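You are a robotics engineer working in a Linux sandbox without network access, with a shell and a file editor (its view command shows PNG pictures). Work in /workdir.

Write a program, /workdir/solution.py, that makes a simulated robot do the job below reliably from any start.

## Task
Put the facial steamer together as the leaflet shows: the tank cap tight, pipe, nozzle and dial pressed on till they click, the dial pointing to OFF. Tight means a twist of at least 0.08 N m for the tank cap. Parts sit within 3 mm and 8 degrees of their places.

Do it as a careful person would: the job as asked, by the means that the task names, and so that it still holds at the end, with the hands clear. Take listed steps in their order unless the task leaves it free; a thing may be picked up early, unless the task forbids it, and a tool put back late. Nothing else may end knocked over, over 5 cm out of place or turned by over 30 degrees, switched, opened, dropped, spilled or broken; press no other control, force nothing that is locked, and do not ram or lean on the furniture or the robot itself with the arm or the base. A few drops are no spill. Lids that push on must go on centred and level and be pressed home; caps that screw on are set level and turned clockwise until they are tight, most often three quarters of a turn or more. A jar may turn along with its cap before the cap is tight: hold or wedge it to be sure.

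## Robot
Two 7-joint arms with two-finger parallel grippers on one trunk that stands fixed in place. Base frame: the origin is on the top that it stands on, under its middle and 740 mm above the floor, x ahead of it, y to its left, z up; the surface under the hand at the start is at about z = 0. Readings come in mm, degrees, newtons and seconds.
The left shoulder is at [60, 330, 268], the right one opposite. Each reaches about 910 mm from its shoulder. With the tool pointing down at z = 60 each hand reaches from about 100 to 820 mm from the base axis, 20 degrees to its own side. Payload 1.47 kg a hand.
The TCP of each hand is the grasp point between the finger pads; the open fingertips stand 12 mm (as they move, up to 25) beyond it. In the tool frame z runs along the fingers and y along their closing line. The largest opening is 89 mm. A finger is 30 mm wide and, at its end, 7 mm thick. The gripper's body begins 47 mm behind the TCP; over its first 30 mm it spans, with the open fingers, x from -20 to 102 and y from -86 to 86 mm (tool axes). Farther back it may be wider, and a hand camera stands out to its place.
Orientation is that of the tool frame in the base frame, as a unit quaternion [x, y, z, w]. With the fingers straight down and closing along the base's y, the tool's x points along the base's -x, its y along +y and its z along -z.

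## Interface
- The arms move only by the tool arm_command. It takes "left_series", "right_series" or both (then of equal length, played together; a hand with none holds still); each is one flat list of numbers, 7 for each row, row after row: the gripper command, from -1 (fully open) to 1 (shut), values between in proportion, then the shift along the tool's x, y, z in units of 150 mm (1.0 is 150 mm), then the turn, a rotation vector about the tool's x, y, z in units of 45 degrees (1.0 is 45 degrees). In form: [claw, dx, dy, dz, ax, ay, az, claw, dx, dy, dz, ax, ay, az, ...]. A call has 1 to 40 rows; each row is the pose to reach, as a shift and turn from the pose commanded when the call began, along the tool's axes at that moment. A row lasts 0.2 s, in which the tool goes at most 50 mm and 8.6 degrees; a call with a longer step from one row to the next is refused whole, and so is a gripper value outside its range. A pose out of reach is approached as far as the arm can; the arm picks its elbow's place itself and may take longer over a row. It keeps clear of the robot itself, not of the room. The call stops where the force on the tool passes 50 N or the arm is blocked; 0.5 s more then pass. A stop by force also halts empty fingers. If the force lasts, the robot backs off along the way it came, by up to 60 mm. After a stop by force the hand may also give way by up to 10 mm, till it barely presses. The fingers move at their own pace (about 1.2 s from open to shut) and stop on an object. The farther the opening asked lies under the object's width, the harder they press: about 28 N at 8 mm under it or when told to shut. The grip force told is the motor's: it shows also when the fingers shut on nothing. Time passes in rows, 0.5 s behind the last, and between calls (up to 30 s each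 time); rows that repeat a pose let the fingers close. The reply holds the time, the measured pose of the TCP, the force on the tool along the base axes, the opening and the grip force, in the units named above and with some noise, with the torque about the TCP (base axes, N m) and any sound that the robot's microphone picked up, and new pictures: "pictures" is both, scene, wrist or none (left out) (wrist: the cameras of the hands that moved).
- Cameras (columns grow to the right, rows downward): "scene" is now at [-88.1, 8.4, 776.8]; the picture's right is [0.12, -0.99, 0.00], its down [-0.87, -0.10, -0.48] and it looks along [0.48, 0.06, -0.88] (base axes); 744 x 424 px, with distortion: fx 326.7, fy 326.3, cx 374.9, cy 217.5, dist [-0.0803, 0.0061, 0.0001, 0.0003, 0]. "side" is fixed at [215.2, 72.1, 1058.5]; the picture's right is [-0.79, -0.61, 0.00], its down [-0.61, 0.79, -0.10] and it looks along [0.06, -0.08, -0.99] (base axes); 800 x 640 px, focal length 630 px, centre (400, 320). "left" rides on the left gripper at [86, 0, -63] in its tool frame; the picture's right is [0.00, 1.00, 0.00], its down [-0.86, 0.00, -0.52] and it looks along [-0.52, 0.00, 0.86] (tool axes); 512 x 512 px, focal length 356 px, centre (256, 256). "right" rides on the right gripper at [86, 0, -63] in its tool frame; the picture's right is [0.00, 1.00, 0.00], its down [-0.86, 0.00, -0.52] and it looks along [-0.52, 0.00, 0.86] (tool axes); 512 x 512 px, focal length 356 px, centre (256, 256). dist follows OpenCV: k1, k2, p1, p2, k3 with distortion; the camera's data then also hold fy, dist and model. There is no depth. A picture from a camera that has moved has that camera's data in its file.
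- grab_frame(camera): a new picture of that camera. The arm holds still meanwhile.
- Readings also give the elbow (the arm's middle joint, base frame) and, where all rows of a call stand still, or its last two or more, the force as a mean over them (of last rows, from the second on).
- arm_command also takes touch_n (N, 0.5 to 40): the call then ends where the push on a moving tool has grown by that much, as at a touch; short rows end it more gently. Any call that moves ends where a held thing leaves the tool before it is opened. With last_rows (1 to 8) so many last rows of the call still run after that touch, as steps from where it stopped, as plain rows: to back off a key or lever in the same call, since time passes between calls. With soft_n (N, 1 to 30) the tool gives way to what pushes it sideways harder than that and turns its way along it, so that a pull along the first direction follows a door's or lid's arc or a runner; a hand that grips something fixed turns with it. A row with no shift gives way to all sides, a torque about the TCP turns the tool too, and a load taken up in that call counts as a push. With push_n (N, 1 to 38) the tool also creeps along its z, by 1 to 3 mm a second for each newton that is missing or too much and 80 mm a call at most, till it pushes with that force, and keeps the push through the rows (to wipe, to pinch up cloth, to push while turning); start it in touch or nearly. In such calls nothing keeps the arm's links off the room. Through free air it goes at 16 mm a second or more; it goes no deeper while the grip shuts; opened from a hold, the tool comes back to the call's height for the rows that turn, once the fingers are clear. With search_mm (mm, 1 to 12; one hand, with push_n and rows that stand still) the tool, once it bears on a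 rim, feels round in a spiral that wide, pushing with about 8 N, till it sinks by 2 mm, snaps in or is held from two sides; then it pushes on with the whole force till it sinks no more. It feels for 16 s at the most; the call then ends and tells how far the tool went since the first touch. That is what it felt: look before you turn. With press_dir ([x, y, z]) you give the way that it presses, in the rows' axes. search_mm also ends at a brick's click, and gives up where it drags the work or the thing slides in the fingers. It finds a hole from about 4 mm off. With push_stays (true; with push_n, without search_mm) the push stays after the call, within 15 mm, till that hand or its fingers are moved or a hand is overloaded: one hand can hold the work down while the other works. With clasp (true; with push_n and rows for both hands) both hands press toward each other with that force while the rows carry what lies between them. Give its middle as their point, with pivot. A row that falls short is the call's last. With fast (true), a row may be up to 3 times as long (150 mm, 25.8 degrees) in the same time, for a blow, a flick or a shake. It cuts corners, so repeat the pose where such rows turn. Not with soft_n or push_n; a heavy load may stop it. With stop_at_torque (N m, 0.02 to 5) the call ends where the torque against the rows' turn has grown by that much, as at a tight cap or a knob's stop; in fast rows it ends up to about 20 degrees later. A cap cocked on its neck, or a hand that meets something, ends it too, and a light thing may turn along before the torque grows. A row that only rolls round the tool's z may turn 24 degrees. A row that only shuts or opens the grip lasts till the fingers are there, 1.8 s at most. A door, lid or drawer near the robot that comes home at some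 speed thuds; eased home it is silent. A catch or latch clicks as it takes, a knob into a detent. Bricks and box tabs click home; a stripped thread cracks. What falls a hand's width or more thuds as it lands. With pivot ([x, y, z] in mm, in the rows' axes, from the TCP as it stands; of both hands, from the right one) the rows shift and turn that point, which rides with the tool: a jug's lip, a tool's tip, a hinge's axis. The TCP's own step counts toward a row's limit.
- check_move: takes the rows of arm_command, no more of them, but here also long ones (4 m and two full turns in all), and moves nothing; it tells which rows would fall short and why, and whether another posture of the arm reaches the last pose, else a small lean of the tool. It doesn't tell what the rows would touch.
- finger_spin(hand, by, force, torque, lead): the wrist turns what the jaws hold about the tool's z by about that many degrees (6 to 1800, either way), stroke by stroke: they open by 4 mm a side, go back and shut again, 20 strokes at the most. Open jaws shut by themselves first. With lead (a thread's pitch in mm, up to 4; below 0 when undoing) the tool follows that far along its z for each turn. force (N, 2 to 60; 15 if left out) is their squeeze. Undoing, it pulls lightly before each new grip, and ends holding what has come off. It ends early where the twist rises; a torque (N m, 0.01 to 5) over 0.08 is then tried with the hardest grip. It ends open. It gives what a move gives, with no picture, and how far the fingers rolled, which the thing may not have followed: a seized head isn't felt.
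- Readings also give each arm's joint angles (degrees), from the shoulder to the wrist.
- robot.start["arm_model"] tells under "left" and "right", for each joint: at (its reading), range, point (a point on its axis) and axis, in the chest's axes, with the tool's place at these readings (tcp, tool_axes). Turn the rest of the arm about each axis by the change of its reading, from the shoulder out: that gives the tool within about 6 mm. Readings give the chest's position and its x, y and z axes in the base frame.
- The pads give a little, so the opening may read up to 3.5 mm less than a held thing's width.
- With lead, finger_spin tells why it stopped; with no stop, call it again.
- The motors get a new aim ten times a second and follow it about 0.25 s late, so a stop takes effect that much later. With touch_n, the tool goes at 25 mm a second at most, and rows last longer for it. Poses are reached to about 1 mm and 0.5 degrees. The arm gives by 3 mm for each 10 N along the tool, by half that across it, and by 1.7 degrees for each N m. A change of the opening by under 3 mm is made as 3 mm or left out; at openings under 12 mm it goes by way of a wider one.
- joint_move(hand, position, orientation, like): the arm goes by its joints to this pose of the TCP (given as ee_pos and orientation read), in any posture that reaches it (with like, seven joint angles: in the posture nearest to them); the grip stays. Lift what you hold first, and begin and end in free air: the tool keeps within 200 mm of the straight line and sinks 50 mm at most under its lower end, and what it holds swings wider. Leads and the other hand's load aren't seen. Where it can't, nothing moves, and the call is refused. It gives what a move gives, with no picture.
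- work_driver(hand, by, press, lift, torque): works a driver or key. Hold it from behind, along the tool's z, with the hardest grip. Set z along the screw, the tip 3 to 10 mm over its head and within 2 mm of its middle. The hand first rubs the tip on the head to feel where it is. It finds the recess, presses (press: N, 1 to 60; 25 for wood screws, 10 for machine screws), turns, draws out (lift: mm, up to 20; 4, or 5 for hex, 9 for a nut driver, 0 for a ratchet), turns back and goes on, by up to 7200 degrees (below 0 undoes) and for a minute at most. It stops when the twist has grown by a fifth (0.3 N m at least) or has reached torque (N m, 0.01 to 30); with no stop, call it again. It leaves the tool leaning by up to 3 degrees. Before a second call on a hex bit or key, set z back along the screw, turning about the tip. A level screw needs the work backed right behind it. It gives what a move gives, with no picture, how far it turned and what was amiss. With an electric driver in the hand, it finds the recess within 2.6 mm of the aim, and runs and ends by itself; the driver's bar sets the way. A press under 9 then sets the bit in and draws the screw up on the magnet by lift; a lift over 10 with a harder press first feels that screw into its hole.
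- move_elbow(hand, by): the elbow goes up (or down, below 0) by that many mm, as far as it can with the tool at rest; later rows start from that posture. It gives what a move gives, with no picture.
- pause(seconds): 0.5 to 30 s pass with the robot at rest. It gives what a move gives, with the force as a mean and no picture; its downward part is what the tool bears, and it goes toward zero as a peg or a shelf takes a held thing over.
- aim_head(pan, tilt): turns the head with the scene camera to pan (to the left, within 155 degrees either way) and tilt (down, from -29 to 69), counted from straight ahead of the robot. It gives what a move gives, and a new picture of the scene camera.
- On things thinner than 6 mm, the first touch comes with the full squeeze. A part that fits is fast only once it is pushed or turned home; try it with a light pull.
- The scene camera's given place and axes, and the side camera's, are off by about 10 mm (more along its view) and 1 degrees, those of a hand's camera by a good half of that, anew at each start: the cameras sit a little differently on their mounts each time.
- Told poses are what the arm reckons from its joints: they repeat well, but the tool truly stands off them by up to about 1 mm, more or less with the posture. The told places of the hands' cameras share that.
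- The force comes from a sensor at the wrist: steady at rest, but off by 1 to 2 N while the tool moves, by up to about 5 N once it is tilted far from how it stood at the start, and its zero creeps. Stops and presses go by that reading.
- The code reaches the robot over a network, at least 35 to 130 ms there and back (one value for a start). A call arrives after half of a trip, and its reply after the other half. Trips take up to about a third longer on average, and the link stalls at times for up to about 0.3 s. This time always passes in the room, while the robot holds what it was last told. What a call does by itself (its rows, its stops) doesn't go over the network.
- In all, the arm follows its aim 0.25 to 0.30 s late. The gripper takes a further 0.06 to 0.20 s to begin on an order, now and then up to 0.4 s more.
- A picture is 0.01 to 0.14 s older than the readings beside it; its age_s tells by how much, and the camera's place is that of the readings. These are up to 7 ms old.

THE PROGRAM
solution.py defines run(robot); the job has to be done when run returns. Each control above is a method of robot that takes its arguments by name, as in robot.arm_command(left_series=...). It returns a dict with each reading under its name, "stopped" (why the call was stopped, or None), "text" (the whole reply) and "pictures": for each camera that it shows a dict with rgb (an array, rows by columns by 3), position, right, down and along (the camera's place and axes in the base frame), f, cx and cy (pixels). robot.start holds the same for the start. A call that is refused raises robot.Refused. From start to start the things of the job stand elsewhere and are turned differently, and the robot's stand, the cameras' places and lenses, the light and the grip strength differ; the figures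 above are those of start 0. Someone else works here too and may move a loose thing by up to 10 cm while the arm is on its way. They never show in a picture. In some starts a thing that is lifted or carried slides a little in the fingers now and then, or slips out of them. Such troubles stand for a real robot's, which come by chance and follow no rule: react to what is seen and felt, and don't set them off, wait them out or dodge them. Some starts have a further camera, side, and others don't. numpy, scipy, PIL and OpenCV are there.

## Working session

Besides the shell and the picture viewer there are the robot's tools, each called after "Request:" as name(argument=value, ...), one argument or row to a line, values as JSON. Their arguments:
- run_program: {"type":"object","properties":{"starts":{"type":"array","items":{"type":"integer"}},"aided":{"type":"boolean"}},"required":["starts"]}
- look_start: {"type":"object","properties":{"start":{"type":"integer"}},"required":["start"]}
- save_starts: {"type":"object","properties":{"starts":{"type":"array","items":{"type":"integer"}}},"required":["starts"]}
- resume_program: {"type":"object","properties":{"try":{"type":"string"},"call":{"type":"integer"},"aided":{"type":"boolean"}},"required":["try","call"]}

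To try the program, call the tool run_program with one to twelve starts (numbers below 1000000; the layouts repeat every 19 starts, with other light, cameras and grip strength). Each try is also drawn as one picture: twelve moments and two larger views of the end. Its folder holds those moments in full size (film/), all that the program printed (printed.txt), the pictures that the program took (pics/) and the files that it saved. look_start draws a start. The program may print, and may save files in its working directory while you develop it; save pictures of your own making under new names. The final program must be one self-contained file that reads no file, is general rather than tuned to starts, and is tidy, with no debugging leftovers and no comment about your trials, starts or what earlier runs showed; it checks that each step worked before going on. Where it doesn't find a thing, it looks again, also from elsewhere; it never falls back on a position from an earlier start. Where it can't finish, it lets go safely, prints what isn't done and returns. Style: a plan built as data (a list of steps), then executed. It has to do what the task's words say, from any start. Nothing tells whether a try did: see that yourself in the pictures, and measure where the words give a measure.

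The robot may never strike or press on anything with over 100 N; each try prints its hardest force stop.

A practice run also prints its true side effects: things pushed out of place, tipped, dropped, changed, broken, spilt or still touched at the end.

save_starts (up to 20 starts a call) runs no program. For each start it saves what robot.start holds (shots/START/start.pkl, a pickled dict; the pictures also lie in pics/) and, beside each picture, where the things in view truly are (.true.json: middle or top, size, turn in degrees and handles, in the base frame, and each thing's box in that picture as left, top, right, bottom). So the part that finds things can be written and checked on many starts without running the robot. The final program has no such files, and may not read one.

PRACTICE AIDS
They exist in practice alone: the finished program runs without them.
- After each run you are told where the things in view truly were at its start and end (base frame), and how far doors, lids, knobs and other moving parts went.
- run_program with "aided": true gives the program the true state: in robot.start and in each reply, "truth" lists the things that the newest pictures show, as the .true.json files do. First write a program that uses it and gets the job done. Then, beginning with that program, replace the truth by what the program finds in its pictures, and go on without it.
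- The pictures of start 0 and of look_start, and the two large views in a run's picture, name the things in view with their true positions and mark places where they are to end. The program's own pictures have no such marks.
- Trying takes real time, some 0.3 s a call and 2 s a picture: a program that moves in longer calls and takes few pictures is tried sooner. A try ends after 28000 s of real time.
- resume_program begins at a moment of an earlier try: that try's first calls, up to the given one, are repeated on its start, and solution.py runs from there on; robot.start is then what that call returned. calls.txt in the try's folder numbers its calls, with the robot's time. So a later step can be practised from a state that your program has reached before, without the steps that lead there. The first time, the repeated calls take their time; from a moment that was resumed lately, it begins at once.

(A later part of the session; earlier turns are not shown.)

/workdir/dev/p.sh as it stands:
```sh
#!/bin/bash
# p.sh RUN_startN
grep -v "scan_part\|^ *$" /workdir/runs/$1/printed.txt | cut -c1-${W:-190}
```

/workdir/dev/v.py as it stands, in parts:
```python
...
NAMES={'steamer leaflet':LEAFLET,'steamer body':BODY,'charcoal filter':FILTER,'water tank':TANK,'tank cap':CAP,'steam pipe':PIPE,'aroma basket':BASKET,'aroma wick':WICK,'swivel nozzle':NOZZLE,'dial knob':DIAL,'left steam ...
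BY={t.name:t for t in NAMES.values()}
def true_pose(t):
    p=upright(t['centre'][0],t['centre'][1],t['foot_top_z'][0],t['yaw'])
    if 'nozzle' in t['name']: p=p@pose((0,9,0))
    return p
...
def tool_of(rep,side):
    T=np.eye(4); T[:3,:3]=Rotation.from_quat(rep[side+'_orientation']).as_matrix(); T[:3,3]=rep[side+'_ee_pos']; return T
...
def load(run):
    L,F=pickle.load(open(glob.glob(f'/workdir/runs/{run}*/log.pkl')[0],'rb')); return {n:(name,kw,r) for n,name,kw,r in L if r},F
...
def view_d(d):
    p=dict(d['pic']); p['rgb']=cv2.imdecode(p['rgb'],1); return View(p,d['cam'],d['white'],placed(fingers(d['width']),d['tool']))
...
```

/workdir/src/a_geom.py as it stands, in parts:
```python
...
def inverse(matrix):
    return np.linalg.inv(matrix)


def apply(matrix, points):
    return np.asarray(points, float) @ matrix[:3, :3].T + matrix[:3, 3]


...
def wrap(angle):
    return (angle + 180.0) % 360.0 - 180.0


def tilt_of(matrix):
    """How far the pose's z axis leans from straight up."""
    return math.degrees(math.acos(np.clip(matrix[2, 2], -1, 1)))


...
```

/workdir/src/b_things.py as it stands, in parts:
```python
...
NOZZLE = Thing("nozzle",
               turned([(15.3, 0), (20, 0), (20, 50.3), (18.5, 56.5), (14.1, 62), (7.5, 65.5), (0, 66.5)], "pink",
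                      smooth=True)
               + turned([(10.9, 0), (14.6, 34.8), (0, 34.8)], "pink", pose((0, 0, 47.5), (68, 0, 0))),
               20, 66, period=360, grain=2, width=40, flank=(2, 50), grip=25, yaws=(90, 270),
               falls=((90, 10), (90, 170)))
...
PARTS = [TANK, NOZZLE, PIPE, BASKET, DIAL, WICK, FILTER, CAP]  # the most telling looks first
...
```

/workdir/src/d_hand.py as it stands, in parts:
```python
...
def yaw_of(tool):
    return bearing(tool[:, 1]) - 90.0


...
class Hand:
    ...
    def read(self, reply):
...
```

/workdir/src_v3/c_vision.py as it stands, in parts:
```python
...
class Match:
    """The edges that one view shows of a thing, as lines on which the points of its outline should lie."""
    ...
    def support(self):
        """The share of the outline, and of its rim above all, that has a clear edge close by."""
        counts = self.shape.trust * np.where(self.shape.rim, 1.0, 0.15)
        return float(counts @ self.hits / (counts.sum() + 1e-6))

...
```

```bash
cd /workdir; W=175 dev/p.sh 034_start12 | awk '/== step 9.0/,0' | grep -v "fit \|LOOK" | sed -n 1,50p
```

```text
== step 9.0 set_on nozzle (call 358, cpu 69)
      truth [230.0, -487.0, 41.0] -70.0 0 [4.0, 78.0]
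   PICK nozzle right polar [-40.9 235.6  53.1  59.7   0.   -0.    0. ] stretch 163 leeway 40 tilt 0->0 purchase 24 cpu 69
361 t568 r set_on>take>pick>come_over>fly>rise>move [ 214.1 -229.4  229.6] yaw-144 j7 -4 F[-0.3 -0.3 -0.6] T[0.03, -0.03, 0.01] w47.1  
362 t570 r set_on>take>pick>come_over>fly>move [ 238.8 -484.7  230.2] yaw-161 j7 -28 F[ 0.  -0.3 -0.4] T[0.03, 0.0, 0.0] w53.1  
364 t572 r set_on>take>pick>come_over>lower>move [ 238.9 -484.5  230.1] yaw-161 j7 -28 F[-0.1 -0.1 -0.7] T[0.0, 0.0, 0.01] w53.1  
365 t577 r set_on>take>pick>come_over>lower>feel [ 238.4 -484.6  119.4] yaw-161 j7 -27 F[-0.1 -0.1 -0.4] T[-0.01, 0.0, 0.01] w53.1  
367 t582 r set_on>take>pick>lower>feel [ 237.8 -484.7   52.6] yaw-161 j7 -24 F[-0.5 -0.2 -0.2] T[0.02, -0.06, 0.0] w53.1  
368 t584 r set_on>take>pick>set_opening [ 237.8 -484.7   52.7] yaw-161 j7 -24 F[-0.5 -0.2 -0.1] T[0.07, -0.07, 0.0] w40.0  
369 t585 r set_on>take>pick>feel [ 237.9 -484.7   67.8] yaw-161 j7 -25 F[ 0.  -0.3 -0.7] T[0.03, 0.01, 0.0] w40.0  
371 t587 r set_on>bring>fly>rise>move [ 238.6 -484.3  247.9] yaw-161 j7 -28 F[-0.1 -0.5 -0.8] T[0.05, -0.02, 0.0] w40.0  
372 t590 r set_on>bring>fly>move [ 213.4 -229.   246.9] yaw-189 j7 31 F[ 0.  -0.2 -0.6] T[0.01, 0.0, 0.01] w40.0  
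374 t592 r set_on>bring>lower>feel [ 213.7 -228.6  237.9] yaw-189 j7 30 F[-0.5 -0.6  0.7] T[0.04, 0.08, 0.01] w40.0  ["stopped in row 4 (right hand): the force on the tool cha
!! TROUBLE the right hand met something on its way down
Trying to click the nozzle onto the pipe: the right hand met something on its way down.
375 t593 r back_off>rise>move [ 213.7 -229.2  247.5] yaw-189 j7 30 F[-0.1 -0.4 -0.7] T[0.05, -0.01, 0.02] w40.0  
376 pause {'seconds': 3}
391 t605 r back_off>put_down>fly>move [ 201.3 -494.5  248. ] yaw-240 j7 31 F[-0.3 -0.5 -0.9] T[0.06, -0.05, 0.0] w40.0  
392 t613 r back_off>put_down>lower>feel [ 201.6 -495.    75.6] yaw-240 j7 32 F[-0.4  0.2  0.3] T[0.03, -0.03, 0.01] w40.0  ["stopped in row 36 (right hand): the force on the t
!! TROUBLE the right hand met something on its way down
Trying to back off: the right hand met something on its way down.
393 t615 r back_off>rise>move [ 202.4 -494.1  247.8] yaw-240 j7 31 F[ 0.  -0.5 -0.7] T[0.06, 0.0, 0.01] w40.0  
394 pause {'seconds': 3}
409 t625 r back_off>put_down>fly>move [ 202.2 -495.3  247.6] yaw-240 j7 31 F[-0.3 -0.5 -0.8] T[0.05, -0.04, 0.0] w40.0  
410 t626 r back_off>put_down>lower>move [ 202.2 -495.2  247.6] yaw-240 j7 31 F[-0.3 -0.8 -0.9] T[0.09, -0.03, 0.0] w40.0  
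411 t634 r back_off>put_down>lower>feel [ 201.4 -495.4   75.4] yaw-240 j7 31 F[-0.3  0.2  0.2] T[0.05, -0.02, 0.0] w40.0  ["stopped in row 35 (right hand): the force on the to
!! TROUBLE the right hand met something on its way down
Trying to back off: the right hand met something on its way down.
== step 9.0 set_on nozzle (call 411, cpu 76)
      truth [195.0, -484.0, 42.0] -150.0 27 [-4.0, 88.0]
413 t636 r set_on>bring>fly>rise>move [ 200.7 -494.7  248. ] yaw-240 j7 30 F[-0.1 -0.8 -0.6] T[0.1, -0.01, 0.0] w40.0  
414 t638 r set_on>bring>fly>move [ 212.8 -228.2  246.8] yaw-189 j7 30 F[-0.1 -0.8 -0.4] T[0.1, -0.02, 0.01] w40.0  
416 t640 r set_on>bring>lower>move [ 214.9 -229.4  247.5] yaw-189 j7 30 F[-0.4 -0.4 -0.2] T[0.02, -0.04, 0.01] w40.0  
417 t642 r set_on>bring>lower>feel [ 214.4 -228.7  238. ] yaw-189 j7 30 F[-1.1 -0.8  0.6] T[0.06, -0.03, -0.01] w40.0  ["stopped in row 4 (right hand): the force on the tool c
!! TROUBLE the right hand met something on its way down
Trying to click the nozzle onto the pipe: the right hand met something on its way down.
418 t643 r back_off>rise>move [ 214.3 -229.4  247.9] yaw-189 j7 30 F[-0.4 -0.6 -0.9] T[0.08, -0.05, 0.0] w40.0  
419 pause {'seconds': 3}
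434 t654 r back_off>put_down>fly>move [ 201.2 -494.5  247.3] yaw-240 j7 30 F[-0.4 -0.4 -0.3] T[0.04, -0.04, 0.01] w40.0  
435 t662 r back_off>put_down>lower>feel [ 202.1 -494.8   75.9] yaw-240 j7 31 F[ 0.2 -0.3 -0.1] T[0.04, -0.02, 0.01] w40.0  ["stopped in row 35 (right hand): the force on the t
!! TROUBLE the right hand met something on its way down
Trying to back off: the right hand met something on its way down.
436 t664 r back_off>rise>move [ 202.6 -494.   247.3] yaw-240 j7 30 F[-0.4 -0.1 -1.1] T[0.0, -0.05, 0.0] w40.0  
437 pause {'seconds': 3}
452 t673 r back_off>put_down>fly>move [ 201.9 -495.3  248.1] yaw-240 j7 30 F[-0.4 -0.3 -1.2] T[0.04, -0.05, 0.0] w40.0  
453 t681 r back_off>put_down>lower>feel [ 201.7 -495.4   75.3] yaw-240 j7 30 F[-0.7 -0.3  0.6] T[0.1, -0.09, 0.01] w39.6  ["stopped in row 36 (right hand): the force on the to
!! TROUBLE the right hand met something on its way down
Trying to back off: the right hand met something on its way down.
== step 9.0 set_on nozzle (call 453, cpu 82)
      truth [195.0, -485.0, 42.0] -145.0 27 [-4.0, 89.0]
```

```bash
cd /workdir; W=175 dev/p.sh 034_start11 | awk '/== step 2.0/,/== step 3.0/' | grep -v "LOOK\|check " | sed -n 1,70p
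```

```text
== step 2.0 make_room body (call 37, cpu 36)
      truth [204.0, -244.0, 32.0] -78.0 0 [0.0, 63.0]
77 t110 r make_room>fly>move [ 217.  -198.2  159.3] yaw-123 j7 -36 F[0.5 0.2 0.5] T[-0.03, 0.08, 0.0] w76.0  
      fit body make_room>see_body 0.88/0.96 e239 at[ 203.8 -244.2   -0.2] moved[-0.2  0.  -0.2] err[-0.2 -0.2 -0.2] 0.3
79 t112 r make_room>lower>move [ 217.  -198.2  159.2] yaw-123 j7 -36 F[ 0.2 -0.1 -0.2] T[0.02, 0.04, 0.0] w76.0  
80 t117 r make_room>lower>feel [ 217.  -198.6   69.5] yaw-122 j7 -35 F[ 0.2 -0.6  0.5] T[0.08, 0.03, 0.0] w76.0  
81 t118 r make_room>set_opening [ 216.8 -198.6   69.3] yaw-123 j7 -34 F[-0.7  0.6  1. ] T[0.06, 0.33, 0.08] w62.8  
82 t120 r make_room [ 233.4 -166.    67.3] yaw-146 j7 -11 F[ 0.9 -1.8 -0.4] T[0.12, -0.02, 0.15] w62.0  
83 t122 r make_room>let_go>set_opening [ 234.2 -165.5   69.2] yaw-147 j7 -10 F[ 0.5 -0.4 -0.9] T[0.0, 0.05, -0.01] w71.2  
84 t124 r make_room>move [ 234.9 -165.3  160.9] yaw-147 j7 -10 F[ 0.2 -0.4  0.3] T[0.06, 0.03, -0.01] w71.2  
      fit body make_room>see_body 0.23/0.94 e-61 at[ 201.7 -205.8    0.1] moved[-2.  -3.2  0.1] err[-5.3  6.2  0.1] -11.5
      fit body make_room>see_body>scan_body 0.88/0.94 e230 at[ 206.6 -212.8   -0.3] moved[-0.2 -1.2 -0.3] err[-0.4 -0.8 -0.3] 0.0
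      fit body make_room>see_body>scan_body 0.61/0.94 e104 at[ 193.8 -203.9   -0.4] moved[-1.   1.8 -0.4] err[-13.2   8.1  -0.4] -18.8
      fit body make_room>see_body>scan_body 0.36/0.95 e-20 at[ 219.3 -208.4   -0.7] moved[-2.5  0.3 -0.7] err[12.3  3.6 -0.7] -16.1
!! TROUBLE the body did not follow the hand
Trying to make room before the dial: the body did not follow the hand.
86 pause {'seconds': 3}
== step 2.0 make_room body (call 86, cpu 51)
      truth [207.0, -212.0, 32.0] -88.0 0 [0.0, 63.0]
124 t144 r make_room>fly>move [ 227.4 -169.5  158.9] yaw-133 j7 -21 F[ 0.4 -0.4  0.2] T[0.07, 0.07, 0.0] w76.0  
      fit body make_room>see_body 0.89/0.96 e238 at[ 206.5 -212.6   -0.4] moved[-0.   0.2 -0.4] err[-0.5 -0.6 -0.4] 0.0
126 t149 r make_room>lower>feel [ 227.4 -169.8   69.5] yaw-133 j7 -21 F[0.3 0.1 0.1] T[-0.01, 0.04, 0.0] w76.0  
127 t151 r make_room>set_opening [ 227.2 -169.8   68.7] yaw-133 j7 -21 F[ 0.3 -0.2  0.3] T[0.3, 0.35, 0.18] w62.8  
128 t152 r make_room [ 233.5 -166.    68.3] yaw-147 j7 -10 F[-0.2 -3.8  0.1] T[0.08, 0.12, 0.22] w62.0  
129 t154 r make_room>let_go>set_opening [ 233.9 -165.5   69.5] yaw-147 j7 -9 F[ 0.1 -0.8 -0.2] T[-0.01, 0.09, -0.01] w71.2  
130 t155 r make_room>move [ 233.4 -165.4  159.8] yaw-148 j7 -9 F[0.4 0.  0. ] T[0.01, 0.06, -0.01] w71.2  
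      fit body make_room>see_body 0.63/0.94 e120 at[ 203.6 -206.8   -0.2] moved[ 0.3 -3.7 -0.2] err[-3.4  1.2 -0.2] -4.4
!! TROUBLE the body did not follow the hand
Trying to make room before the dial: the body did not follow the hand.
132 pause {'seconds': 3}
== step 2.0 make_room body (call 132, cpu 63)
      truth [207.0, -208.0, 32.0] -93.0 0 [0.0, 63.0]
168 t176 r make_room>fly>move [ 231.6 -167.6  158.8] yaw-127 j7 -25 F[ 0.  -0.5  0.2] T[0.08, 0.01, 0.0] w76.0  
      fit body make_room>see_body 0.89/0.98 e254 at[ 206.8 -208.9   -0.2] moved[ 3.2 -2.2 -0.2] err[-0.2 -0.9 -0.2] 0.2
!! TROUBLE the body has been moved
Trying to make room before the dial: the body has been moved.
170 pause {'seconds': 3}
== step 2.0 make_room body (call 170, cpu 75)
      truth [207.0, -208.0, 32.0] -93.0 0 [0.0, 63.0]
208 t197 r make_room>fly>move [ 230.  -168.3  159.6] yaw-138 j7 -17 F[ 0.4 -0.5 -0.1] T[0.08, 0.07, 0.0] w76.0  
      fit body make_room>see_body 0.88/0.96 e237 at[ 206.6 -208.9   -0.1] moved[-0.2 -0.  -0.1] err[-0.4 -0.9 -0.1] 0.2
210 t199 r make_room>lower>move [ 229.9 -168.3  159.5] yaw-138 j7 -17 F[ 0.5 -0.6 -0.1] T[0.08, 0.08, 0.0] w76.0  
211 t203 r make_room>lower>feel [ 230.  -168.1   68.7] yaw-138 j7 -17 F[ 0.2  0.1 -0.2] T[-0.02, 0.04, 0.0] w76.0  
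212 t205 r make_room>set_opening [ 230.  -168.3   68.6] yaw-138 j7 -17 F[ 0.8 -0.8  0.7] T[-0.48, -0.33, -0.25] w62.8  
213 t206 r make_room [ 233.4 -166.6   68.5] yaw-146 j7 -10 F[ 1.5 -1.6  0.2] T[-0.13, -0.04, 0.26] w62.8  
214 t208 r make_room>let_go>set_opening [ 233.8 -166.3   68.3] yaw-146 j7 -10 F[ 0.3 -0.3  0.2] T[0.03, 0.06, 0.0] w72.4  
215 t210 r make_room>move [ 233.9 -165.9  159.4] yaw-146 j7 -9 F[ 0.3 -0.4  0. ] T[0.05, 0.04, -0.01] w72.4  
      fit body make_room>see_body 0.87/0.95 e228 at[ 206.4 -205.8   -0. ] moved[ 2.7 -1.9 -0. ] err[-0.6 -0.8 -0. ] 0.0
!! TROUBLE the body did not follow the hand
Trying to make room before the dial: the body did not follow the hand.
217 pause {'seconds': 3}
== step 2.0 make_room body (call 217, cpu 88)
      truth [207.0, -205.0, 32.0] -97.0 0 [0.0, 63.0]
253 t231 r make_room>fly>move [ 233.6 -167.1  158.2] yaw-127 j7 -25 F[0.5 0.  0. ] T[0.0, 0.07, 0.0] w76.4  
      fit body make_room>see_body 0.89/0.97 e255 at[ 206.6 -205.9   -0.2] moved[ 0.2 -0.1 -0.2] err[-0.4 -0.9 -0.2] 0.1
255 t236 r make_room>lower>feel [ 233.3 -166.5   68.3] yaw-127 j7 -25 F[0.4 0.  0.2] T[0.0, 0.06, 0.0] w76.4  
256 t238 r make_room>set_opening [ 233.2 -166.3   68.2] yaw-127 j7 -25 F[0.3 0.2 0.7] T[-0.15, -0.25, 0.01] w62.4  
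257 t239 r make_room [ 233.9 -166.6   68.2] yaw-131 j7 -20 F[ 1.6 -2.1  0. ] T[-0.07, -0.14, 0.25] w62.0  
258 t240 r make_room>let_go>set_opening [ 233.8 -165.8   68.4] yaw-132 j7 -20 F[ 0.4 -0.6  0. ] T[0.01, 0.02, 0.0] w71.6  
259 t242 r make_room>move [ 234.2 -165.8  158.7] yaw-132 j7 -21 F[ 0.5 -0.3 -0.1] T[0.04, 0.07, 0.0] w71.6  
      fit body make_room>see_body 0.89/0.98 e248 at[ 205.8 -205.6   -0.2] moved[ 1.4 -2.  -0.2] err[-0.2 -0.6 -0.2] -0.3
== step 3.0 set_on filter (call 260, cpu 102)
```

```bash
cd /workdir; cat > dev/t16.py <<'E'
exec(open('/workdir/dev/v.py').read())
L,F=load(sys.argv[1]); name=sys.argv[2]
for n in range(int(sys.argv[3]),int(sys.argv[4])):
    if n not in L: continue
    nm,kw,r=L[n]
    t=[t for t in r.get('truth') or [] if name in t['name']]
    side=next((k[:-7] for k in kw if k.endswith('_series')),'right')
    if nm!='check_move': print(n,nm,r.get(side+'_ee_pos'),r.get(side+'_width'),kw.get('pictures'),[(u['centre'],u['yaw'],u['tilt'],u['foot_top_z']) for u in t])
E
python dev/t16.py 034_start12 nozzle 366 378; python dev/t16.py 034_start12 nozzle 411 418; ls runs/034_start12/pics | tail -8; cat dev/f.py; for r in 034_start18 034_start12 034_start1 030_start10 031_start13; do echo $r; W=150 dev/p.sh $r | awk '/== step 2.0/,/== step 3.0/' | grep "make_room \[\|set_opening\|truth\|see_body"; done
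```

```text
366 arm_command [238.3, -484.6, 119.5] 53.1 wrist [([230.0, -487.0, 41.0], -70.0, 0, [4.0, 78.0])]
367 arm_command [237.8, -484.7, 52.6] 53.1 None [([230.0, -487.0, 41.0], -70.0, 0, [4.0, 78.0])]
368 arm_command [237.8, -484.7, 52.7] 40.0 None [([230.0, -487.0, 41.0], -70.0, 0, [4.0, 78.0])]
369 arm_command [237.9, -484.7, 67.8] 40.0 None [([230.0, -487.0, 56.0], -70.0, 0, [19.0, 93.0])]
371 arm_command [238.6, -484.3, 247.9] 40.0 None [([228.0, -488.0, 214.0], -70.0, 28, [168.0, 261.0])]
372 arm_command [213.4, -229.0, 246.9] 40.0 None [([201.0, -227.0, 213.0], -99.0, 28, [167.0, 260.0])]
373 arm_command [213.6, -229.2, 247.1] 40.0 wrist [([201.0, -227.0, 214.0], -99.0, 28, [167.0, 260.0])]
374 arm_command [213.7, -228.6, 237.9] 40.0 None [([201.0, -227.0, 204.0], -99.0, 28, [158.0, 251.0])]
375 arm_command [213.7, -229.2, 247.5] 40.0 None [([201.0, -227.0, 214.0], -99.0, 28, [167.0, 260.0])]
376 pause [213.6, -229.2, 247.4] 40.0 None [([201.0, -227.0, 214.0], -99.0, 28, [167.0, 260.0])]
411 arm_command [201.4, -495.4, 75.4] 40.0 None [([195.0, -484.0, 42.0], -150.0, 27, [-4.0, 88.0])]
413 arm_command [200.7, -494.7, 248.0] 40.0 None [([195.0, -484.0, 215.0], -150.0, 27, [168.0, 261.0])]
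414 arm_command [212.8, -228.2, 246.8] 40.0 None [([201.0, -226.0, 213.0], -99.0, 28, [167.0, 259.0])]
415 arm_command [213.0, -228.5, 246.9] 40.0 wrist [([201.0, -226.0, 213.0], -99.0, 28, [167.0, 259.0])]
416 arm_command [214.9, -229.4, 247.5] 40.0 None [([203.0, -227.0, 214.0], -99.0, 28, [168.0, 260.0])]
417 arm_command [214.4, -228.7, 238.0] 40.0 None [([202.0, -227.0, 205.0], -99.0, 27, [158.0, 251.0])]
463_right.json
463_right.png
506_right.json
506_right.png
550_right.json
550_right.png
593_right.json
593_right.png
"""f.py RUN call[:part[:k]] ... : draws the fits made after these calls"""
import sys
UPTO='f'
exec(open('/workdir/dev/v.py').read())
L,F=load(sys.argv[1]); ims=[]
for a in sys.argv[2:]:
    n,*rest=a.split(':'); n=int(n)
    fs=[f for f in F if f[0]==n and (not rest or f[1]==rest[0]) and f[1]]
    if len(rest)>1: fs=[fs[int(rest[1])]]
    for f in fs[-6:] if len(rest)<2 else fs:
        m=max(k for k in L if k<=n and L[k][2].get('pictures'))
        v=view_of(L,m,f[3][-1],f[11])
        ims.append(label(crop(v,BY[f[1]].model,f[7],size=320),'%d %s %s %.2f/%.2f'%(n,f[1],f[2][-2:][0],f[8],f[9])))
    m=max(k for k in L if k<=n and L[k][2].get('pictures'))
    ims.append(label(cv2.resize(np.clip(255*(pic_of(L[m][2])['rgb'][::-1,::-1,::-1]/255)**.7,0,255).astype(np.uint8),(320,320),interpolation=cv2.INTER_AREA),str(m)))
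sheet(ims,4)
034_start18
      truth [205.0, -201.0, 32.0] -81.0 0 [0.0, 63.0]
      fit body make_room>see_body 0.90/0.97 e235 at[ 205. -201.    0.] moved[-0.3 -0.1  0. ] err[-0.  0.  0.] -0.6
116 t121 r make_room>set_opening [ 220.4 -156.7   69.1] yaw-127 j7 43 F[ 0.6 -0.6  0.7] T[0.02, -0.07, -0.09] w62.7  
117 t123 r make_room [ 238.4 -167.2   68.2] yaw-150 j7 62 F[ 1.7 -0.7  0.1] T[0.0, -0.12, 0.24] w62.1  
118 t124 r make_room>let_go>set_opening [ 237.3 -166.8   69.1] yaw-151 j7 62 F[ 0.2  0.2 -0.9] T[-0.05, 0.02, 0.0] w70.7  
      fit body make_room>see_body 0.62/0.96 e106 at[ 207.3 -200.7   -0.1] moved[ 1.3  1.6 -0.1] err[-5.7  4.3 -0.1] -9.3
034_start12
      truth [193.0, -178.0, 32.0] -83.0 0 [0.0, 63.0]
      fit body make_room>see_body 0.88/0.97 e229 at[ 193.7 -178.1   -0.1] moved[ 0.4 -0.2 -0.1] err[ 0.7 -0.1 -0.1] -0.1
103 t126 r make_room>set_opening [ 209.8 -133.8   69.3] yaw-113 j7 -39 F[-0.8  0.1  0.3] T[-0.02, -0.31, -0.36] w62.3  
104 t128 r make_room [ 226.8 -145.9   67.7] yaw-137 j7 -21 F[ 0.  -1.4 -0.7] T[-0.02, -0.09, 0.19] w62.3  
105 t130 r make_room>let_go>set_opening [ 227.1 -144.6   69.7] yaw-137 j7 -21 F[-0.2 -0.3 -1.5] T[-0.02, 0.01, 0.0] w71.3  
      fit body make_room>see_body 0.61/0.97 e89 at[ 195.1 -178.4    0. ] moved[2.  1.5 0. ] err[-3.9  3.6  0. ] -7.1
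034_start1
      truth [256.0, -197.0, 32.0] -90.0 0 [0.0, 63.0]
      fit body make_room>see_body 0.87/1.00 e232 at[ 256.4 -196.6   -0. ] moved[ 0.2 -0.  -0. ] err[ 0.4  0.4 -0. ] -0.3
87 t145 r make_room>set_opening [ 278.4 -155.1   69. ] yaw-105 j7 5 F[0.3 0.1 0.6] T[0.07, 0.38, 0.36] w62.5  
88 t147 r make_room [ 293.6 -167.2   68.7] yaw-129 j7 24 F[-0.1 -1.4 -0.6] T[-0.07, 0.02, 0.12] w62.8  
89 t149 r make_room>let_go>set_opening [ 293.7 -167.8   68.8] yaw-130 j7 24 F[ 0.  -0.2 -0.8] T[-0.05, -0.01, -0.01] w71.5  
      fit body make_room>see_body 0.62/1.00 e110 at[ 259.6 -196.1    0. ] moved[3.1 0.6 0. ] err[-2.4  2.9  0. ] -4.4
030_start10
      truth [214.0, -241.0, 32.0] -90.0 0 [0.0, 63.0]
      fit body make_room>see_body 0.85/0.96 e209 at[ 213.8 -240.7   -0.4] moved[ 0.1  0.2 -0.4] err[-0.2  0.3 -0.4] 0.2
42 t101 r make_room>set_opening [ 236.2 -198.6   69.5] yaw-150 j7 -14 F[-1.3  1.6  1. ] T[0.19, 0.06, 0.13] w62.3  
43 t104 r make_room [ 289.9 -197.3   67.3] yaw-173 j7 3 F[-1.  -1.8 -0.4] T[0.0, 0.0, 0.12] w62.3  
44 t106 r make_room>let_go>set_opening [ 290.7 -197.3   69.4] yaw-174 j7 3 F[-0.  -0.4 -1.6] T[0.03, 0.0, -0.01] w71.3  
      fit body make_room>see_body 0.88/0.95 e229 at[ 251.2 -228.    -0.3] moved[-1.5 -0.8 -0.3] err[ 0.2 -0.  -0.3] -0.2
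031_start13
      truth [193.0, -203.0, 32.0] -88.0 0 [0.0, 63.0]
      fit body make_room>see_body 0.88/0.95 e210 at[ 193.3 -203.4   -0.2] moved[ 0.1 -0.2 -0.2] err[ 0.3 -0.4 -0.2] 0.1
44 t107 r make_room>set_opening [ 212.8 -161.2   69.6] yaw-133 j7 -5 F[-0.1 -0.2  0.5] T[0.07, 0.12, 0.21] w62.8  
45 t110 r make_room [ 268.4 -158.8   67.7] yaw-157 j7 12 F[ 0.3 -1.8  0.1] T[-0.03, 0.08, 0.11] w62.8  
46 t112 r make_room>let_go>set_opening [ 269.  -158.3   68.8] yaw-157 j7 11 F[-0.3 -0.2 -1.2] T[0.0, -0.02, 0.01] w71.6  
      fit body make_room>see_body 0.84/0.94 e194 at[ 232.7 -190.1   -0.2] moved[ 0.5 -0.2 -0.2] err[-0.3 -0.1 -0.2] 0.3
```

```bash
cd /workdir; W=230 dev/p.sh 034_start1 | awk '/== step 7.0/,/== step 7.1/' | grep -v "fit \|LOOK" | awk '/check /{c++; if(c%8!=1) next} {print}' | sed -n 1,40p; python dev/f.py 034_start12 366 373 >/dev/null
```

```text
== step 7.0 set_on basket (call 281, cpu 70)
      truth [172.0, -442.0, 18.0] -84.0 0 [4.0, 32.0]
   check e>choose_grip>in_reach>can_reach>reaches right hand would fall short: row 5 (row 5: the arm would meet the robot's body; short by 72.0 mm and 0.0 degrees; another posture 
   check e>choose_grip>in_reach>can_reach>reaches right hand would fall short: row 4 (row 4: the arm would meet the robot's body; short by 36.0 mm and 0.0 degrees; another posture 
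   check e>choose_grip>in_reach>can_reach>reaches right hand would fall short: row 4 (row 4: the arm would meet the robot's body; short by 60.0 mm and 0.0 degrees; another posture 
   check e>choose_grip>in_reach>can_reach>reaches right hand would fall short: row 6, 7 (row 6: the arm would meet the robot's body; short by 10.0 mm and 6.0 degrees; another postu
   PICK basket right polar [-45.6 159.8  52.3 -44.4  -0.  -22.    0. ] stretch 168 leeway 66 tilt 0->0 purchase 5 cpu 72
313 t463 r set_on>take>pick>come_over>fly>rise>move [ 269.5 -248.3  209.4] yaw-166 j7 42 F[0.  0.6 0. ] T[-0.1, 0.01, -0.03] w41.5  
314 t467 r set_on>take>pick>come_over>fly>move [ 171.8 -444.2  209.1] yaw-270 j7 80 F[0.1 1.  0.2] T[-0.17, 0.03, 0.0] w41.5  
316 t469 r set_on>take>pick>come_over>lower>move [ 171.7 -445.3  209.4] yaw-270 j7 80 F[0.1 0.9 0.4] T[-0.16, 0.03, -0.01] w41.5  
317 t475 r set_on>take>pick>come_over>lower>feel [ 172.2 -445.2   78.6] yaw-270 j7 84 F[0.  1.1 0.1] T[-0.16, 0.02, -0.01] w41.5  
319 t477 r set_on>take>pick>lower>move [ 172.3 -445.4   78.8] yaw-270 j7 84 F[0.  1.2 0.2] T[-0.18, 0.02, -0.01] w41.5  
320 t479 r set_on>take>pick>lower>feel [ 172.5 -445.8   52.5] yaw-270 j7 87 F[0.  0.9 0.4] T[-0.16, 0.02, 0.0] w41.5  
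321 t481 r set_on>take>pick>set_opening [ 172.6 -445.8   52.6] yaw-270 j7 87 F[0.1 1.1 0.5] T[-0.17, 0.02, -0.01] w28.8  
322 t482 r set_on>take>pick>feel [ 172.  -445.1   67.4] yaw-270 j7 87 F[ 0.3  1.  -0.2] T[-0.14, 0.06, 0.0] w28.8  
   check ring>cheapest>in_reach>can_reach>reaches right hand would fall short: row 1 (row 1: the arm would meet the robot's body; short by 23.0 mm and 0.0 degrees; another posture 
   check ring>cheapest>in_reach>can_reach>reaches right hand would fall short: row 1 (row 1: the arm would meet the robot's body; short by 23.0 mm and 0.0 degrees; another posture 
!! TROUBLE the hand cannot set the basket on its seat
Trying to put the basket in the pipe: the hand cannot set the basket on its seat.
345 t484 r back_off>rise>move [ 171.6 -445.2  201.9] yaw-270 j7 96 F[0.1 1.  0. ] T[-0.15, 0.03, -0.01] w28.8  
346 t486 r back_off>rise>move [ 172.3 -444.3  225.3] yaw-270 j7 80 F[ 0.2  1.  -0.1] T[-0.16, 0.05, 0.0] w28.8  
347 pause {'seconds': 3}
350 t492 r back_off>put_down>fly>move [ 163.4 -490.4  224.9] yaw-240 j7 63 F[0.1 1.2 0.1] T[-0.19, 0.02, 0.02] w28.8  
351 t493 r back_off>put_down>lower>move [ 163.4 -490.3  224.9] yaw-240 j7 63 F[-0.1  1.3 -0.1] T[-0.19, 0.0, 0.02] w28.8  
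352 t499 r back_off>put_down>lower>feel [ 163.1 -490.4   72.4] yaw-240 j7 59 F[0.1 1.  0.2] T[-0.16, 0.01, 0.03] w28.8  
353 t503 r back_off>put_down>feel [ 162.9 -490.4   52.3] yaw-240 j7 58 F[0.  1.3 0.7] T[-0.16, 0.02, 0.01] w28.8  ["stopped in row 15 (right hand): the force on the tool changed by as much as was asked; the commanded pose now lies
354 t505 r back_off>put_down>let_go>set_opening [ 162.9 -490.4   52.3] yaw-240 j7 58 F[-0.   1.1  0.3] T[-0.17, 0.01, 0.01] w37.5  
355 t506 r back_off>put_down>move [ 167.2 -497.    71.7] yaw-240 j7 59 F[-0.2  1.1  0. ] T[-0.17, -0.01, 0.0] w37.5  
   check look>cheapest>in_reach>can_reach>reaches right hand would fall short: row 4, 5, 6 (row 4: the arm would meet the robot's body; short by 3.0 mm and 14.0 degrees; another po
359 t508 r back_off>put_down>study>overlook>fly>rise>move [ 167.1 -496.6  210.2] yaw-240 j7 62 F[0.3 1.  0.1] T[-0.15, 0.04, 0.02] w69.5  
360 t510 r back_off>put_down>study>overlook>fly>move [ 152.6 -505.5  209.3] yaw66 j7 108 F[0.1 0.4 0.2] T[-0.08, 0.03, -0.01] w69.5  
361 t511 r back_off>put_down>study>overlook>fly>move [ 152.8 -505.5  209.5] yaw66 j7 108 F[0.1 0.6 0.3] T[-0.1, 0.04, -0.01] w69.5  
362 t512 r back_off>put_down>study>overlook>fly>move [ 152.8 -505.5  209.5] yaw66 j7 108 F[-0.1  0.5  0.1] T[-0.09, 0.01, -0.02] w69.5  
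!! TROUBLE the right hand fell short
Trying to back off: the right hand fell short.
363 pause {'seconds': 3}
== step 7.0 set_on basket (call 363, cpu 73)
      truth [161.0, -487.0, 18.0] -54.0 0 [4.0, 32.0]
   check e>choose_grip>in_reach>can_reach>reaches right hand would fall short: row 4 (row 4: the arm would meet the robot's body; short by 19.0 mm and 0.0 degrees; another posture 
   check e>choose_grip>in_reach>can_reach>reaches right hand would fall short: row 4 (row 4: the arm would meet the robot's body; short by 78.0 mm and 0.0 degrees; another posture 
```

View /workdir/dev/a.png

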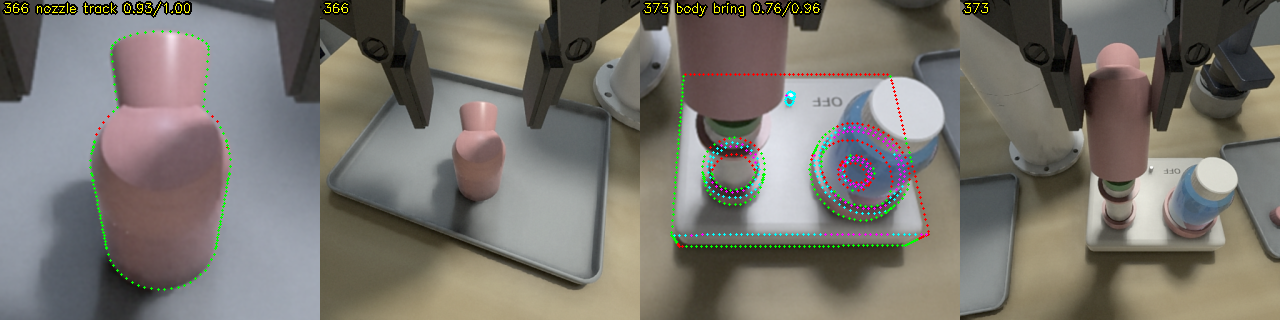

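```bash
cd /workdir; cat > dev/slides.py <<'E'
exec(open('/workdir/dev/v.py').read())
import re
for d in sorted(glob.glob('/workdir/runs/0*_start*')):
    if d.split('/')[-1][:3]<sys.argv[1]: continue
    try: LOG,F=pickle.load(open(d+'/log.pkl','rb'))
    except Exception: continue
    last={}
    for n,nm,kw,r in LOG:
        if not r or nm=='check_move' or 'right_ee_pos' not in r: continue
        for side in('left','right'):
            if side+'_ee_pos' not in r: continue
            T=tool_of(r,side); w=r[side+'_width']
            held=None
            for t in r.get('truth') or []:
                p=NAMES.get(t['name'])
                if p in PARTS and abs(w-p.width)<2.5 and r[side+'_finger_force']>5:
                    c=apply(inverse(T),t['centre'])
                    if np.linalg.norm(c)<90 and abs(c[1])<6: held=(p,c,t['tilt'],wrap(t['yaw']-yaw_of(T)),T[2,3])
            o=last.get(side)
            if held and o and o[0] is held[0] and 'push_n' not in kw and not r.get('stopped') and (np.linalg.norm(held[1]-o[1])>2.5 or abs(held[2]-o[2])>3):
                print(d[-12:],n,held[0].name,'lean %.0f'%(180-tilt_of(T)),'shift',held[1]-o[1],'tilt %d->%d'%(o[2],held[2]),'dyaw %.0f'%wrap(held[3]-o[3]),'z %.0f->%.0f'%(o[4],held[4]))
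            last[side]=held
E
python dev/slides.py 021
```

```text
s/021_start0 218 cap lean 0 shift [-0.1 -0.3 -0.1] tilt 8->1 dyaw 0 z 162->160
s/021_start0 271 basket lean 0 shift [-0.5 -0.3 -4.1] tilt 0->0 dyaw -2 z 225->204
/021_start10 190 cap lean 0 shift [-0.4 -0.1  0.3] tilt 6->1 dyaw -0 z 161->160
/021_start13 201 cap lean 1 shift [-0.4  0.3  0.4] tilt 6->1 dyaw 0 z 163->162
/021_start13 392 dial lean 0 shift [-0.5 -0.2 -0.7] tilt 1->21 dyaw -2 z 264->264
/021_start14 223 cap lean 0 shift [1.  0.4 0.1] tilt 6->1 dyaw 1 z 162->160
/021_start16 209 cap lean 0 shift [-0.  -0.   0.8] tilt 7->2 dyaw -0 z 160->159
/021_start16 244 pipe lean 0 shift [0.6 0.2 5.9] tilt 0->0 dyaw 1 z 292->292
s/021_start2 213 cap lean 0 shift [-0.3 -0.5 -0. ] tilt 8->1 dyaw 0 z 161->159
s/021_start2 366 dial lean 0 shift [0.6 0.4 0.5] tilt 0->22 dyaw 1 z 264->264
s/021_start2 369 dial lean 22 shift [-0.4 -0.3 -0.3] tilt 22->0 dyaw -1 z 264->263
s/021_start2 376 dial lean 0 shift [0.1 0.3 0.3] tilt 0->22 dyaw 1 z 264->264
s/021_start2 379 dial lean 21 shift [-0.4 -0.6 -0.4] tilt 22->1 dyaw -1 z 264->264
s/021_start2 386 dial lean 0 shift [ 0.8 -0.3 -0.7] tilt 0->22 dyaw 1 z 264->264
s/021_start2 389 dial lean 22 shift [-0.3 -0.2  0.5] tilt 22->0 dyaw -2 z 264->264
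s/021_start2 396 dial lean 0 shift [ 0.7 -0.1  0.1] tilt 0->22 dyaw 2 z 264->264
s/021_start2 399 dial lean 21 shift [-0.4  0.3  0.4] tilt 22->1 dyaw -1 z 264->264
s/021_start2 406 dial lean 0 shift [0.7 0.6 0.1] tilt 1->22 dyaw 1 z 265->264
s/021_start2 409 dial lean 21 shift [-0.  -0.2 -0. ] tilt 22->1 dyaw -1 z 264->265
s/021_start2 416 dial lean 0 shift [0.  0.3 0.3] tilt 1->22 dyaw 1 z 264->264
s/021_start2 419 dial lean 22 shift [ 0.2 -0.   0.2] tilt 22->1 dyaw -1 z 264->264
s/021_start2 426 dial lean 0 shift [-0.2 -0.1 -0. ] tilt 1->22 dyaw 1 z 264->264
s/021_start2 429 dial lean 22 shift [0.3 0.1 1. ] tilt 22->1 dyaw -1 z 263->264
s/021_start2 436 dial lean 0 shift [0.3 0.8 0.4] tilt 1->22 dyaw 0 z 264->264
s/021_start2 439 dial lean 22 shift [-0.5 -0.1 -0.4] tilt 22->1 dyaw -1 z 263->263
s/021_start2 446 dial lean 0 shift [0.1 0.8 0. ] tilt 1->22 dyaw 1 z 264->264
s/021_start2 449 dial lean 22 shift [-0.5 -0.3  0.5] tilt 22->1 dyaw -1 z 264->264
s/021_start2 456 dial lean 0 shift [ 0.7  0.  -0.2] tilt 1->22 dyaw 1 z 264->264
s/021_start2 459 dial lean 22 shift [-1.2 -0.1 -0.4] tilt 22->1 dyaw -1 z 264->264
s/021_start2 466 dial lean 0 shift [0.9 0.1 0.7] tilt 1->22 dyaw 1 z 263->264
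s/021_start2 469 dial lean 21 shift [-0.   0.3  1.3] tilt 22->1 dyaw -1 z 264->264
s/021_start2 476 dial lean 0 shift [ 0.  -0.1  0.1] tilt 1->22 dyaw 1 z 263->264
s/021_start4 212 cap lean 0 shift [-0.2  0.5 -0.1] tilt 7->3 dyaw 1 z 161->160
s/021_start5 210 cap lean 0 shift [0.2 0.  0.2] tilt 7->1 dyaw 0 z 161->159
s/021_start5 390 dial lean 0 shift [ 0.8 -0.2  0.1] tilt 0->22 dyaw 1 z 264->264
s/021_start5 393 dial lean 22 shift [-0.2  0.7 -0.4] tilt 22->0 dyaw -1 z 264->264
s/021_start5 400 dial lean 0 shift [-0.5 -0.5 -1.1] tilt 0->22 dyaw 1 z 265->263
s/021_start5 403 dial lean 22 shift [0.7 0.4 0.4] tilt 22->0 dyaw -1 z 263->264
s/024_start0 257 cap lean 0 shift [-0.4  0.2 -0.1] tilt 7->1 dyaw -1 z 162->161
/024_start11 211 cap lean 0 shift [ 0.8 -0.2 -0.2] tilt 8->1 dyaw -1 z 161->160
s/025_start0 236 cap lean 0 shift [-0.8  0.6  0. ] tilt 8->1 dyaw -0 z 162->161
/025_start11 197 cap lean 1 shift [-0.1  0.1  0.5] tilt 6->1 dyaw -0 z 160->158
/025_start14 213 cap lean 0 shift [ 0.1  1.  -0.1] tilt 8->1 dyaw 0 z 162->161
s/025_start2 246 cap lean 0 shift [-0.  -1.   0.3] tilt 8->1 dyaw 0 z 162->160
s/030_start0 178 cap lean 0 shift [ 0.5  0.2 -0.5] tilt 6->1 dyaw 0 z 159->158
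s/030_start0 217 cap lean 0 shift [-0.1 -0.2  0.1] tilt 7->1 dyaw 0 z 161->159
s/030_start0 253 cap lean 0 shift [-0.5 -0.2  0.2] tilt 7->1 dyaw -1 z 160->159
s/030_start1 193 cap lean 1 shift [ 0.4 -0.3  0.3] tilt 7->2 dyaw -0 z 162->160
/030_start10 183 cap lean 1 shift [-0.5 -0.1 -0.4] tilt 5->1 dyaw -1 z 162->160
/030_start11 176 cap lean 0 shift [-0.6  0.1 -0.7] tilt 9->1 dyaw -1 z 162->160
/031_start12 87 tank lean 0 shift [-0.9 -0.8 12. ] tilt 0->1 dyaw -2 z 77->92
/031_start12 184 cap lean 1 shift [ 0.1 -0.5  0. ] tilt 7->1 dyaw -0 z 162->160
/031_start12 257 basket lean 8 shift [-0.   0.9 -3.7] tilt 0->0 dyaw -1 z 223->222
/031_start15 194 cap lean 0 shift [-0.2 -0.2  0. ] tilt 7->0 dyaw 1 z 162->160
/031_start16 198 cap lean 0 shift [ 0.1 -0.6 -0.1] tilt 7->1 dyaw -0 z 162->160
/031_start17 217 cap lean 0 shift [-0.2 -0.3  0.2] tilt 7->1 dyaw -0 z 162->160
/031_start17 283 basket lean 0 shift [ 0.2  0.3 -3.7] tilt 0->0 dyaw 1 z 203->198
s/031_start3 196 cap lean 0 shift [0.2 0.1 0.1] tilt 7->0 dyaw -0 z 162->160
s/031_start4 195 cap lean 0 shift [ 0.2 -0.5  0.5] tilt 6->1 dyaw -0 z 163->162
s/031_start5 198 cap lean 0 shift [-0.3  0.3 -0.1] tilt 7->1 dyaw -0 z 162->160
s/031_start6 203 cap lean 0 shift [ 0.1 -0.5  0.9] tilt 7->2 dyaw -0 z 162->161
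s/031_start7 217 cap lean 0 shift [ 0.7  0.  -0.2] tilt 7->0 dyaw -0 z 162->160
s/031_start8 197 cap lean 0 shift [-0.8 -0.6  0.3] tilt 6->1 dyaw 0 z 162->160
s/031_start9 195 cap lean 0 shift [0.8 0.2 0.1] tilt 7->1 dyaw 0 z 162->160
s/034_start1 237 cap lean 0 shift [ 0.7  0.4 -0.1] tilt 9->1 dyaw 0 z 162->161
/034_start11 405 cap lean 0 shift [-0.3  0.1  0.1] tilt 8->1 dyaw 0 z 162->160
/034_start12 248 cap lean 0 shift [ 0.5  0.6 -0. ] tilt 8->2 dyaw 0 z 162->160
/034_start12 371 nozzle lean 0 shift [-2.9  0.5 22.1] tilt 0->28 dyaw 0 z 68->248
/034_start17 105 tank lean 0 shift [0.8 0.3 6.6] tilt 0->0 dyaw 4 z 202->202
/034_start17 200 cap lean 0 shift [ 0.1 -0.3  0.1] tilt 7->1 dyaw 1 z 162->160
/034_start18 258 cap lean 1 shift [0.3 0.2 0.4] tilt 6->1 dyaw -1 z 161->160
s/034_start3 246 cap lean 0 shift [-0.1 -0.7  0.2] tilt 6->1 dyaw -0 z 162->160
s/034_start4 195 cap lean 0 shift [-0.7  0.4 -0.3] tilt 5->1 dyaw 1 z 162->161
```

```bash
cd /workdir; cat > dev/mkheld.py <<'E'
exec(open('/workdir/dev/v.py').read())
out=[]
for d in sorted(glob.glob('/workdir/runs/0*_start*')):
    nm=d.split('/')[-1]
    if nm[:3]<'025' or nm[:3] in('026','027','028','029','032','033'): continue
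    try: L,F=load(nm+'/')
    except Exception as e:
        try: LOG,F=pickle.load(open(d+'/log.pkl','rb')); L={n:(a,k,r) for n,a,k,r in LOG if r}
        except Exception: continue
    seen=set(); grip={}
    for n in sorted(L):
        a,kw,r=L[n]
        side=next((k[:-7] for k in kw if k.endswith('_series')),None)
        if a!='arm_command' or not side: continue
        T=tool_of(r,side); w=r[side+'_width']; held=None
        for t in r.get('truth') or []:
            p=NAMES.get(t['name'])
            if p in PARTS and abs(w-p.width)<2.5 and r[side+'_finger_force']>5:
                c=apply(inverse(T),t['centre'])
                if np.linalg.norm(c)<90 and abs(c[1])<6: held=(p,t)
        if not held: grip.pop(side,None); continue
        p,t=held
        if side not in grip:
            if t['tilt']>2: continue
            h=inverse(T)@true_pose(t); h[1,3]-=apply(h,p.middle)[1]; grip[side]=h
        if kw.get('pictures'):
            fs=[f for f in F if f[0]==n]
            if fs: out.append(dict(run=nm,n=n,part=p.name,pic=next(iter(r['pictures'].values())),cam=fs[0][3][-1],white=fs[0][11],width=w,tool=T,held=grip[side],truth=t))
pickle.dump(out,open('/workdir/dev/held.pkl','wb')); print(len(out))
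E
python dev/mkheld.py; cat > dev/t17.py <<'E'
exec(open('/workdir/dev/v.py').read())
D=pickle.load(open('/workdir/dev/held.pkl','rb'))
from collections import defaultdict
S=defaultdict(list)
for d in D:
    v=view_d(d); p=BY[d['part']]; w=d['tool']@d['held']; t=d['truth']
    m=Match(v,p.model,w,(),3.0); e=apply(w,p.middle)[2]-t['centre'][2]+(4 if p is NOZZLE else 0)
    if abs(e)>3 or t['tilt']>3: print(d['run'],d['n'],p.name,'slide %.1f tilt %d sup %.2f shown %.2f'%(e,t['tilt'],m.support(),m.shape.shown))
    else: S[p.name].append((m.support(),m.shape.shown))
for k,v in S.items(): v=np.array(v); print(k,len(v),'support pct',np.percentile(v[:,0],[0,5,25,50,90]).round(2).tolist(),'shown',np.percentile(v[:,1],[0,50]).round(2).tolist())
E
python dev/t17.py
```

```text
432
031_start12 91 tank slide 12.5 tilt 1 sup 0.20 shown 0.98
031_start12 93 tank slide 12.2 tilt 1 sup 0.23 shown 0.98
031_start12 258 basket slide -3.9 tilt 0 sup 0.27 shown 0.89
031_start12 261 basket slide -3.2 tilt 0 sup 0.27 shown 0.89
034_start12 373 nozzle slide 21.4 tilt 28 sup 0.14 shown 0.92
034_start12 415 nozzle slide 22.2 tilt 28 sup 0.15 shown 0.92
034_start12 457 nozzle slide 21.2 tilt 27 sup 0.15 shown 0.92
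034_start12 500 nozzle slide 29.0 tilt 28 sup 0.13 shown 0.89
034_start12 541 nozzle slide 28.5 tilt 19 sup 0.07 shown 0.89
034_start17 106 tank slide 6.2 tilt 0 sup 0.35 shown 0.91
034_start17 109 tank slide 6.7 tilt 0 sup 0.34 shown 0.91
filter 55 support pct [0.42, 0.44, 0.58, 0.67, 0.82] shown [0.82, 1.0]
tank 50 support pct [0.32, 0.35, 0.51, 0.56, 0.65] shown [0.72, 0.94]
cap 54 support pct [0.36, 0.38, 0.75, 0.83, 0.94] shown [0.91, 1.0]
pipe 54 support pct [0.22, 0.36, 0.52, 0.68, 0.79] shown [0.84, 0.88]
basket 52 support pct [0.35, 0.39, 0.57, 0.77, 0.89] shown [0.86, 0.94]
wick 54 support pct [0.36, 0.48, 0.6, 0.78, 0.91] shown [0.8, 1.0]
nozzle 56 support pct [0.32, 0.37, 0.45, 0.56, 0.68] shown [0.81, 0.85]
dial 46 support pct [0.19, 0.46, 0.6, 0.69, 0.81] shown [0.83, 0.98]
```

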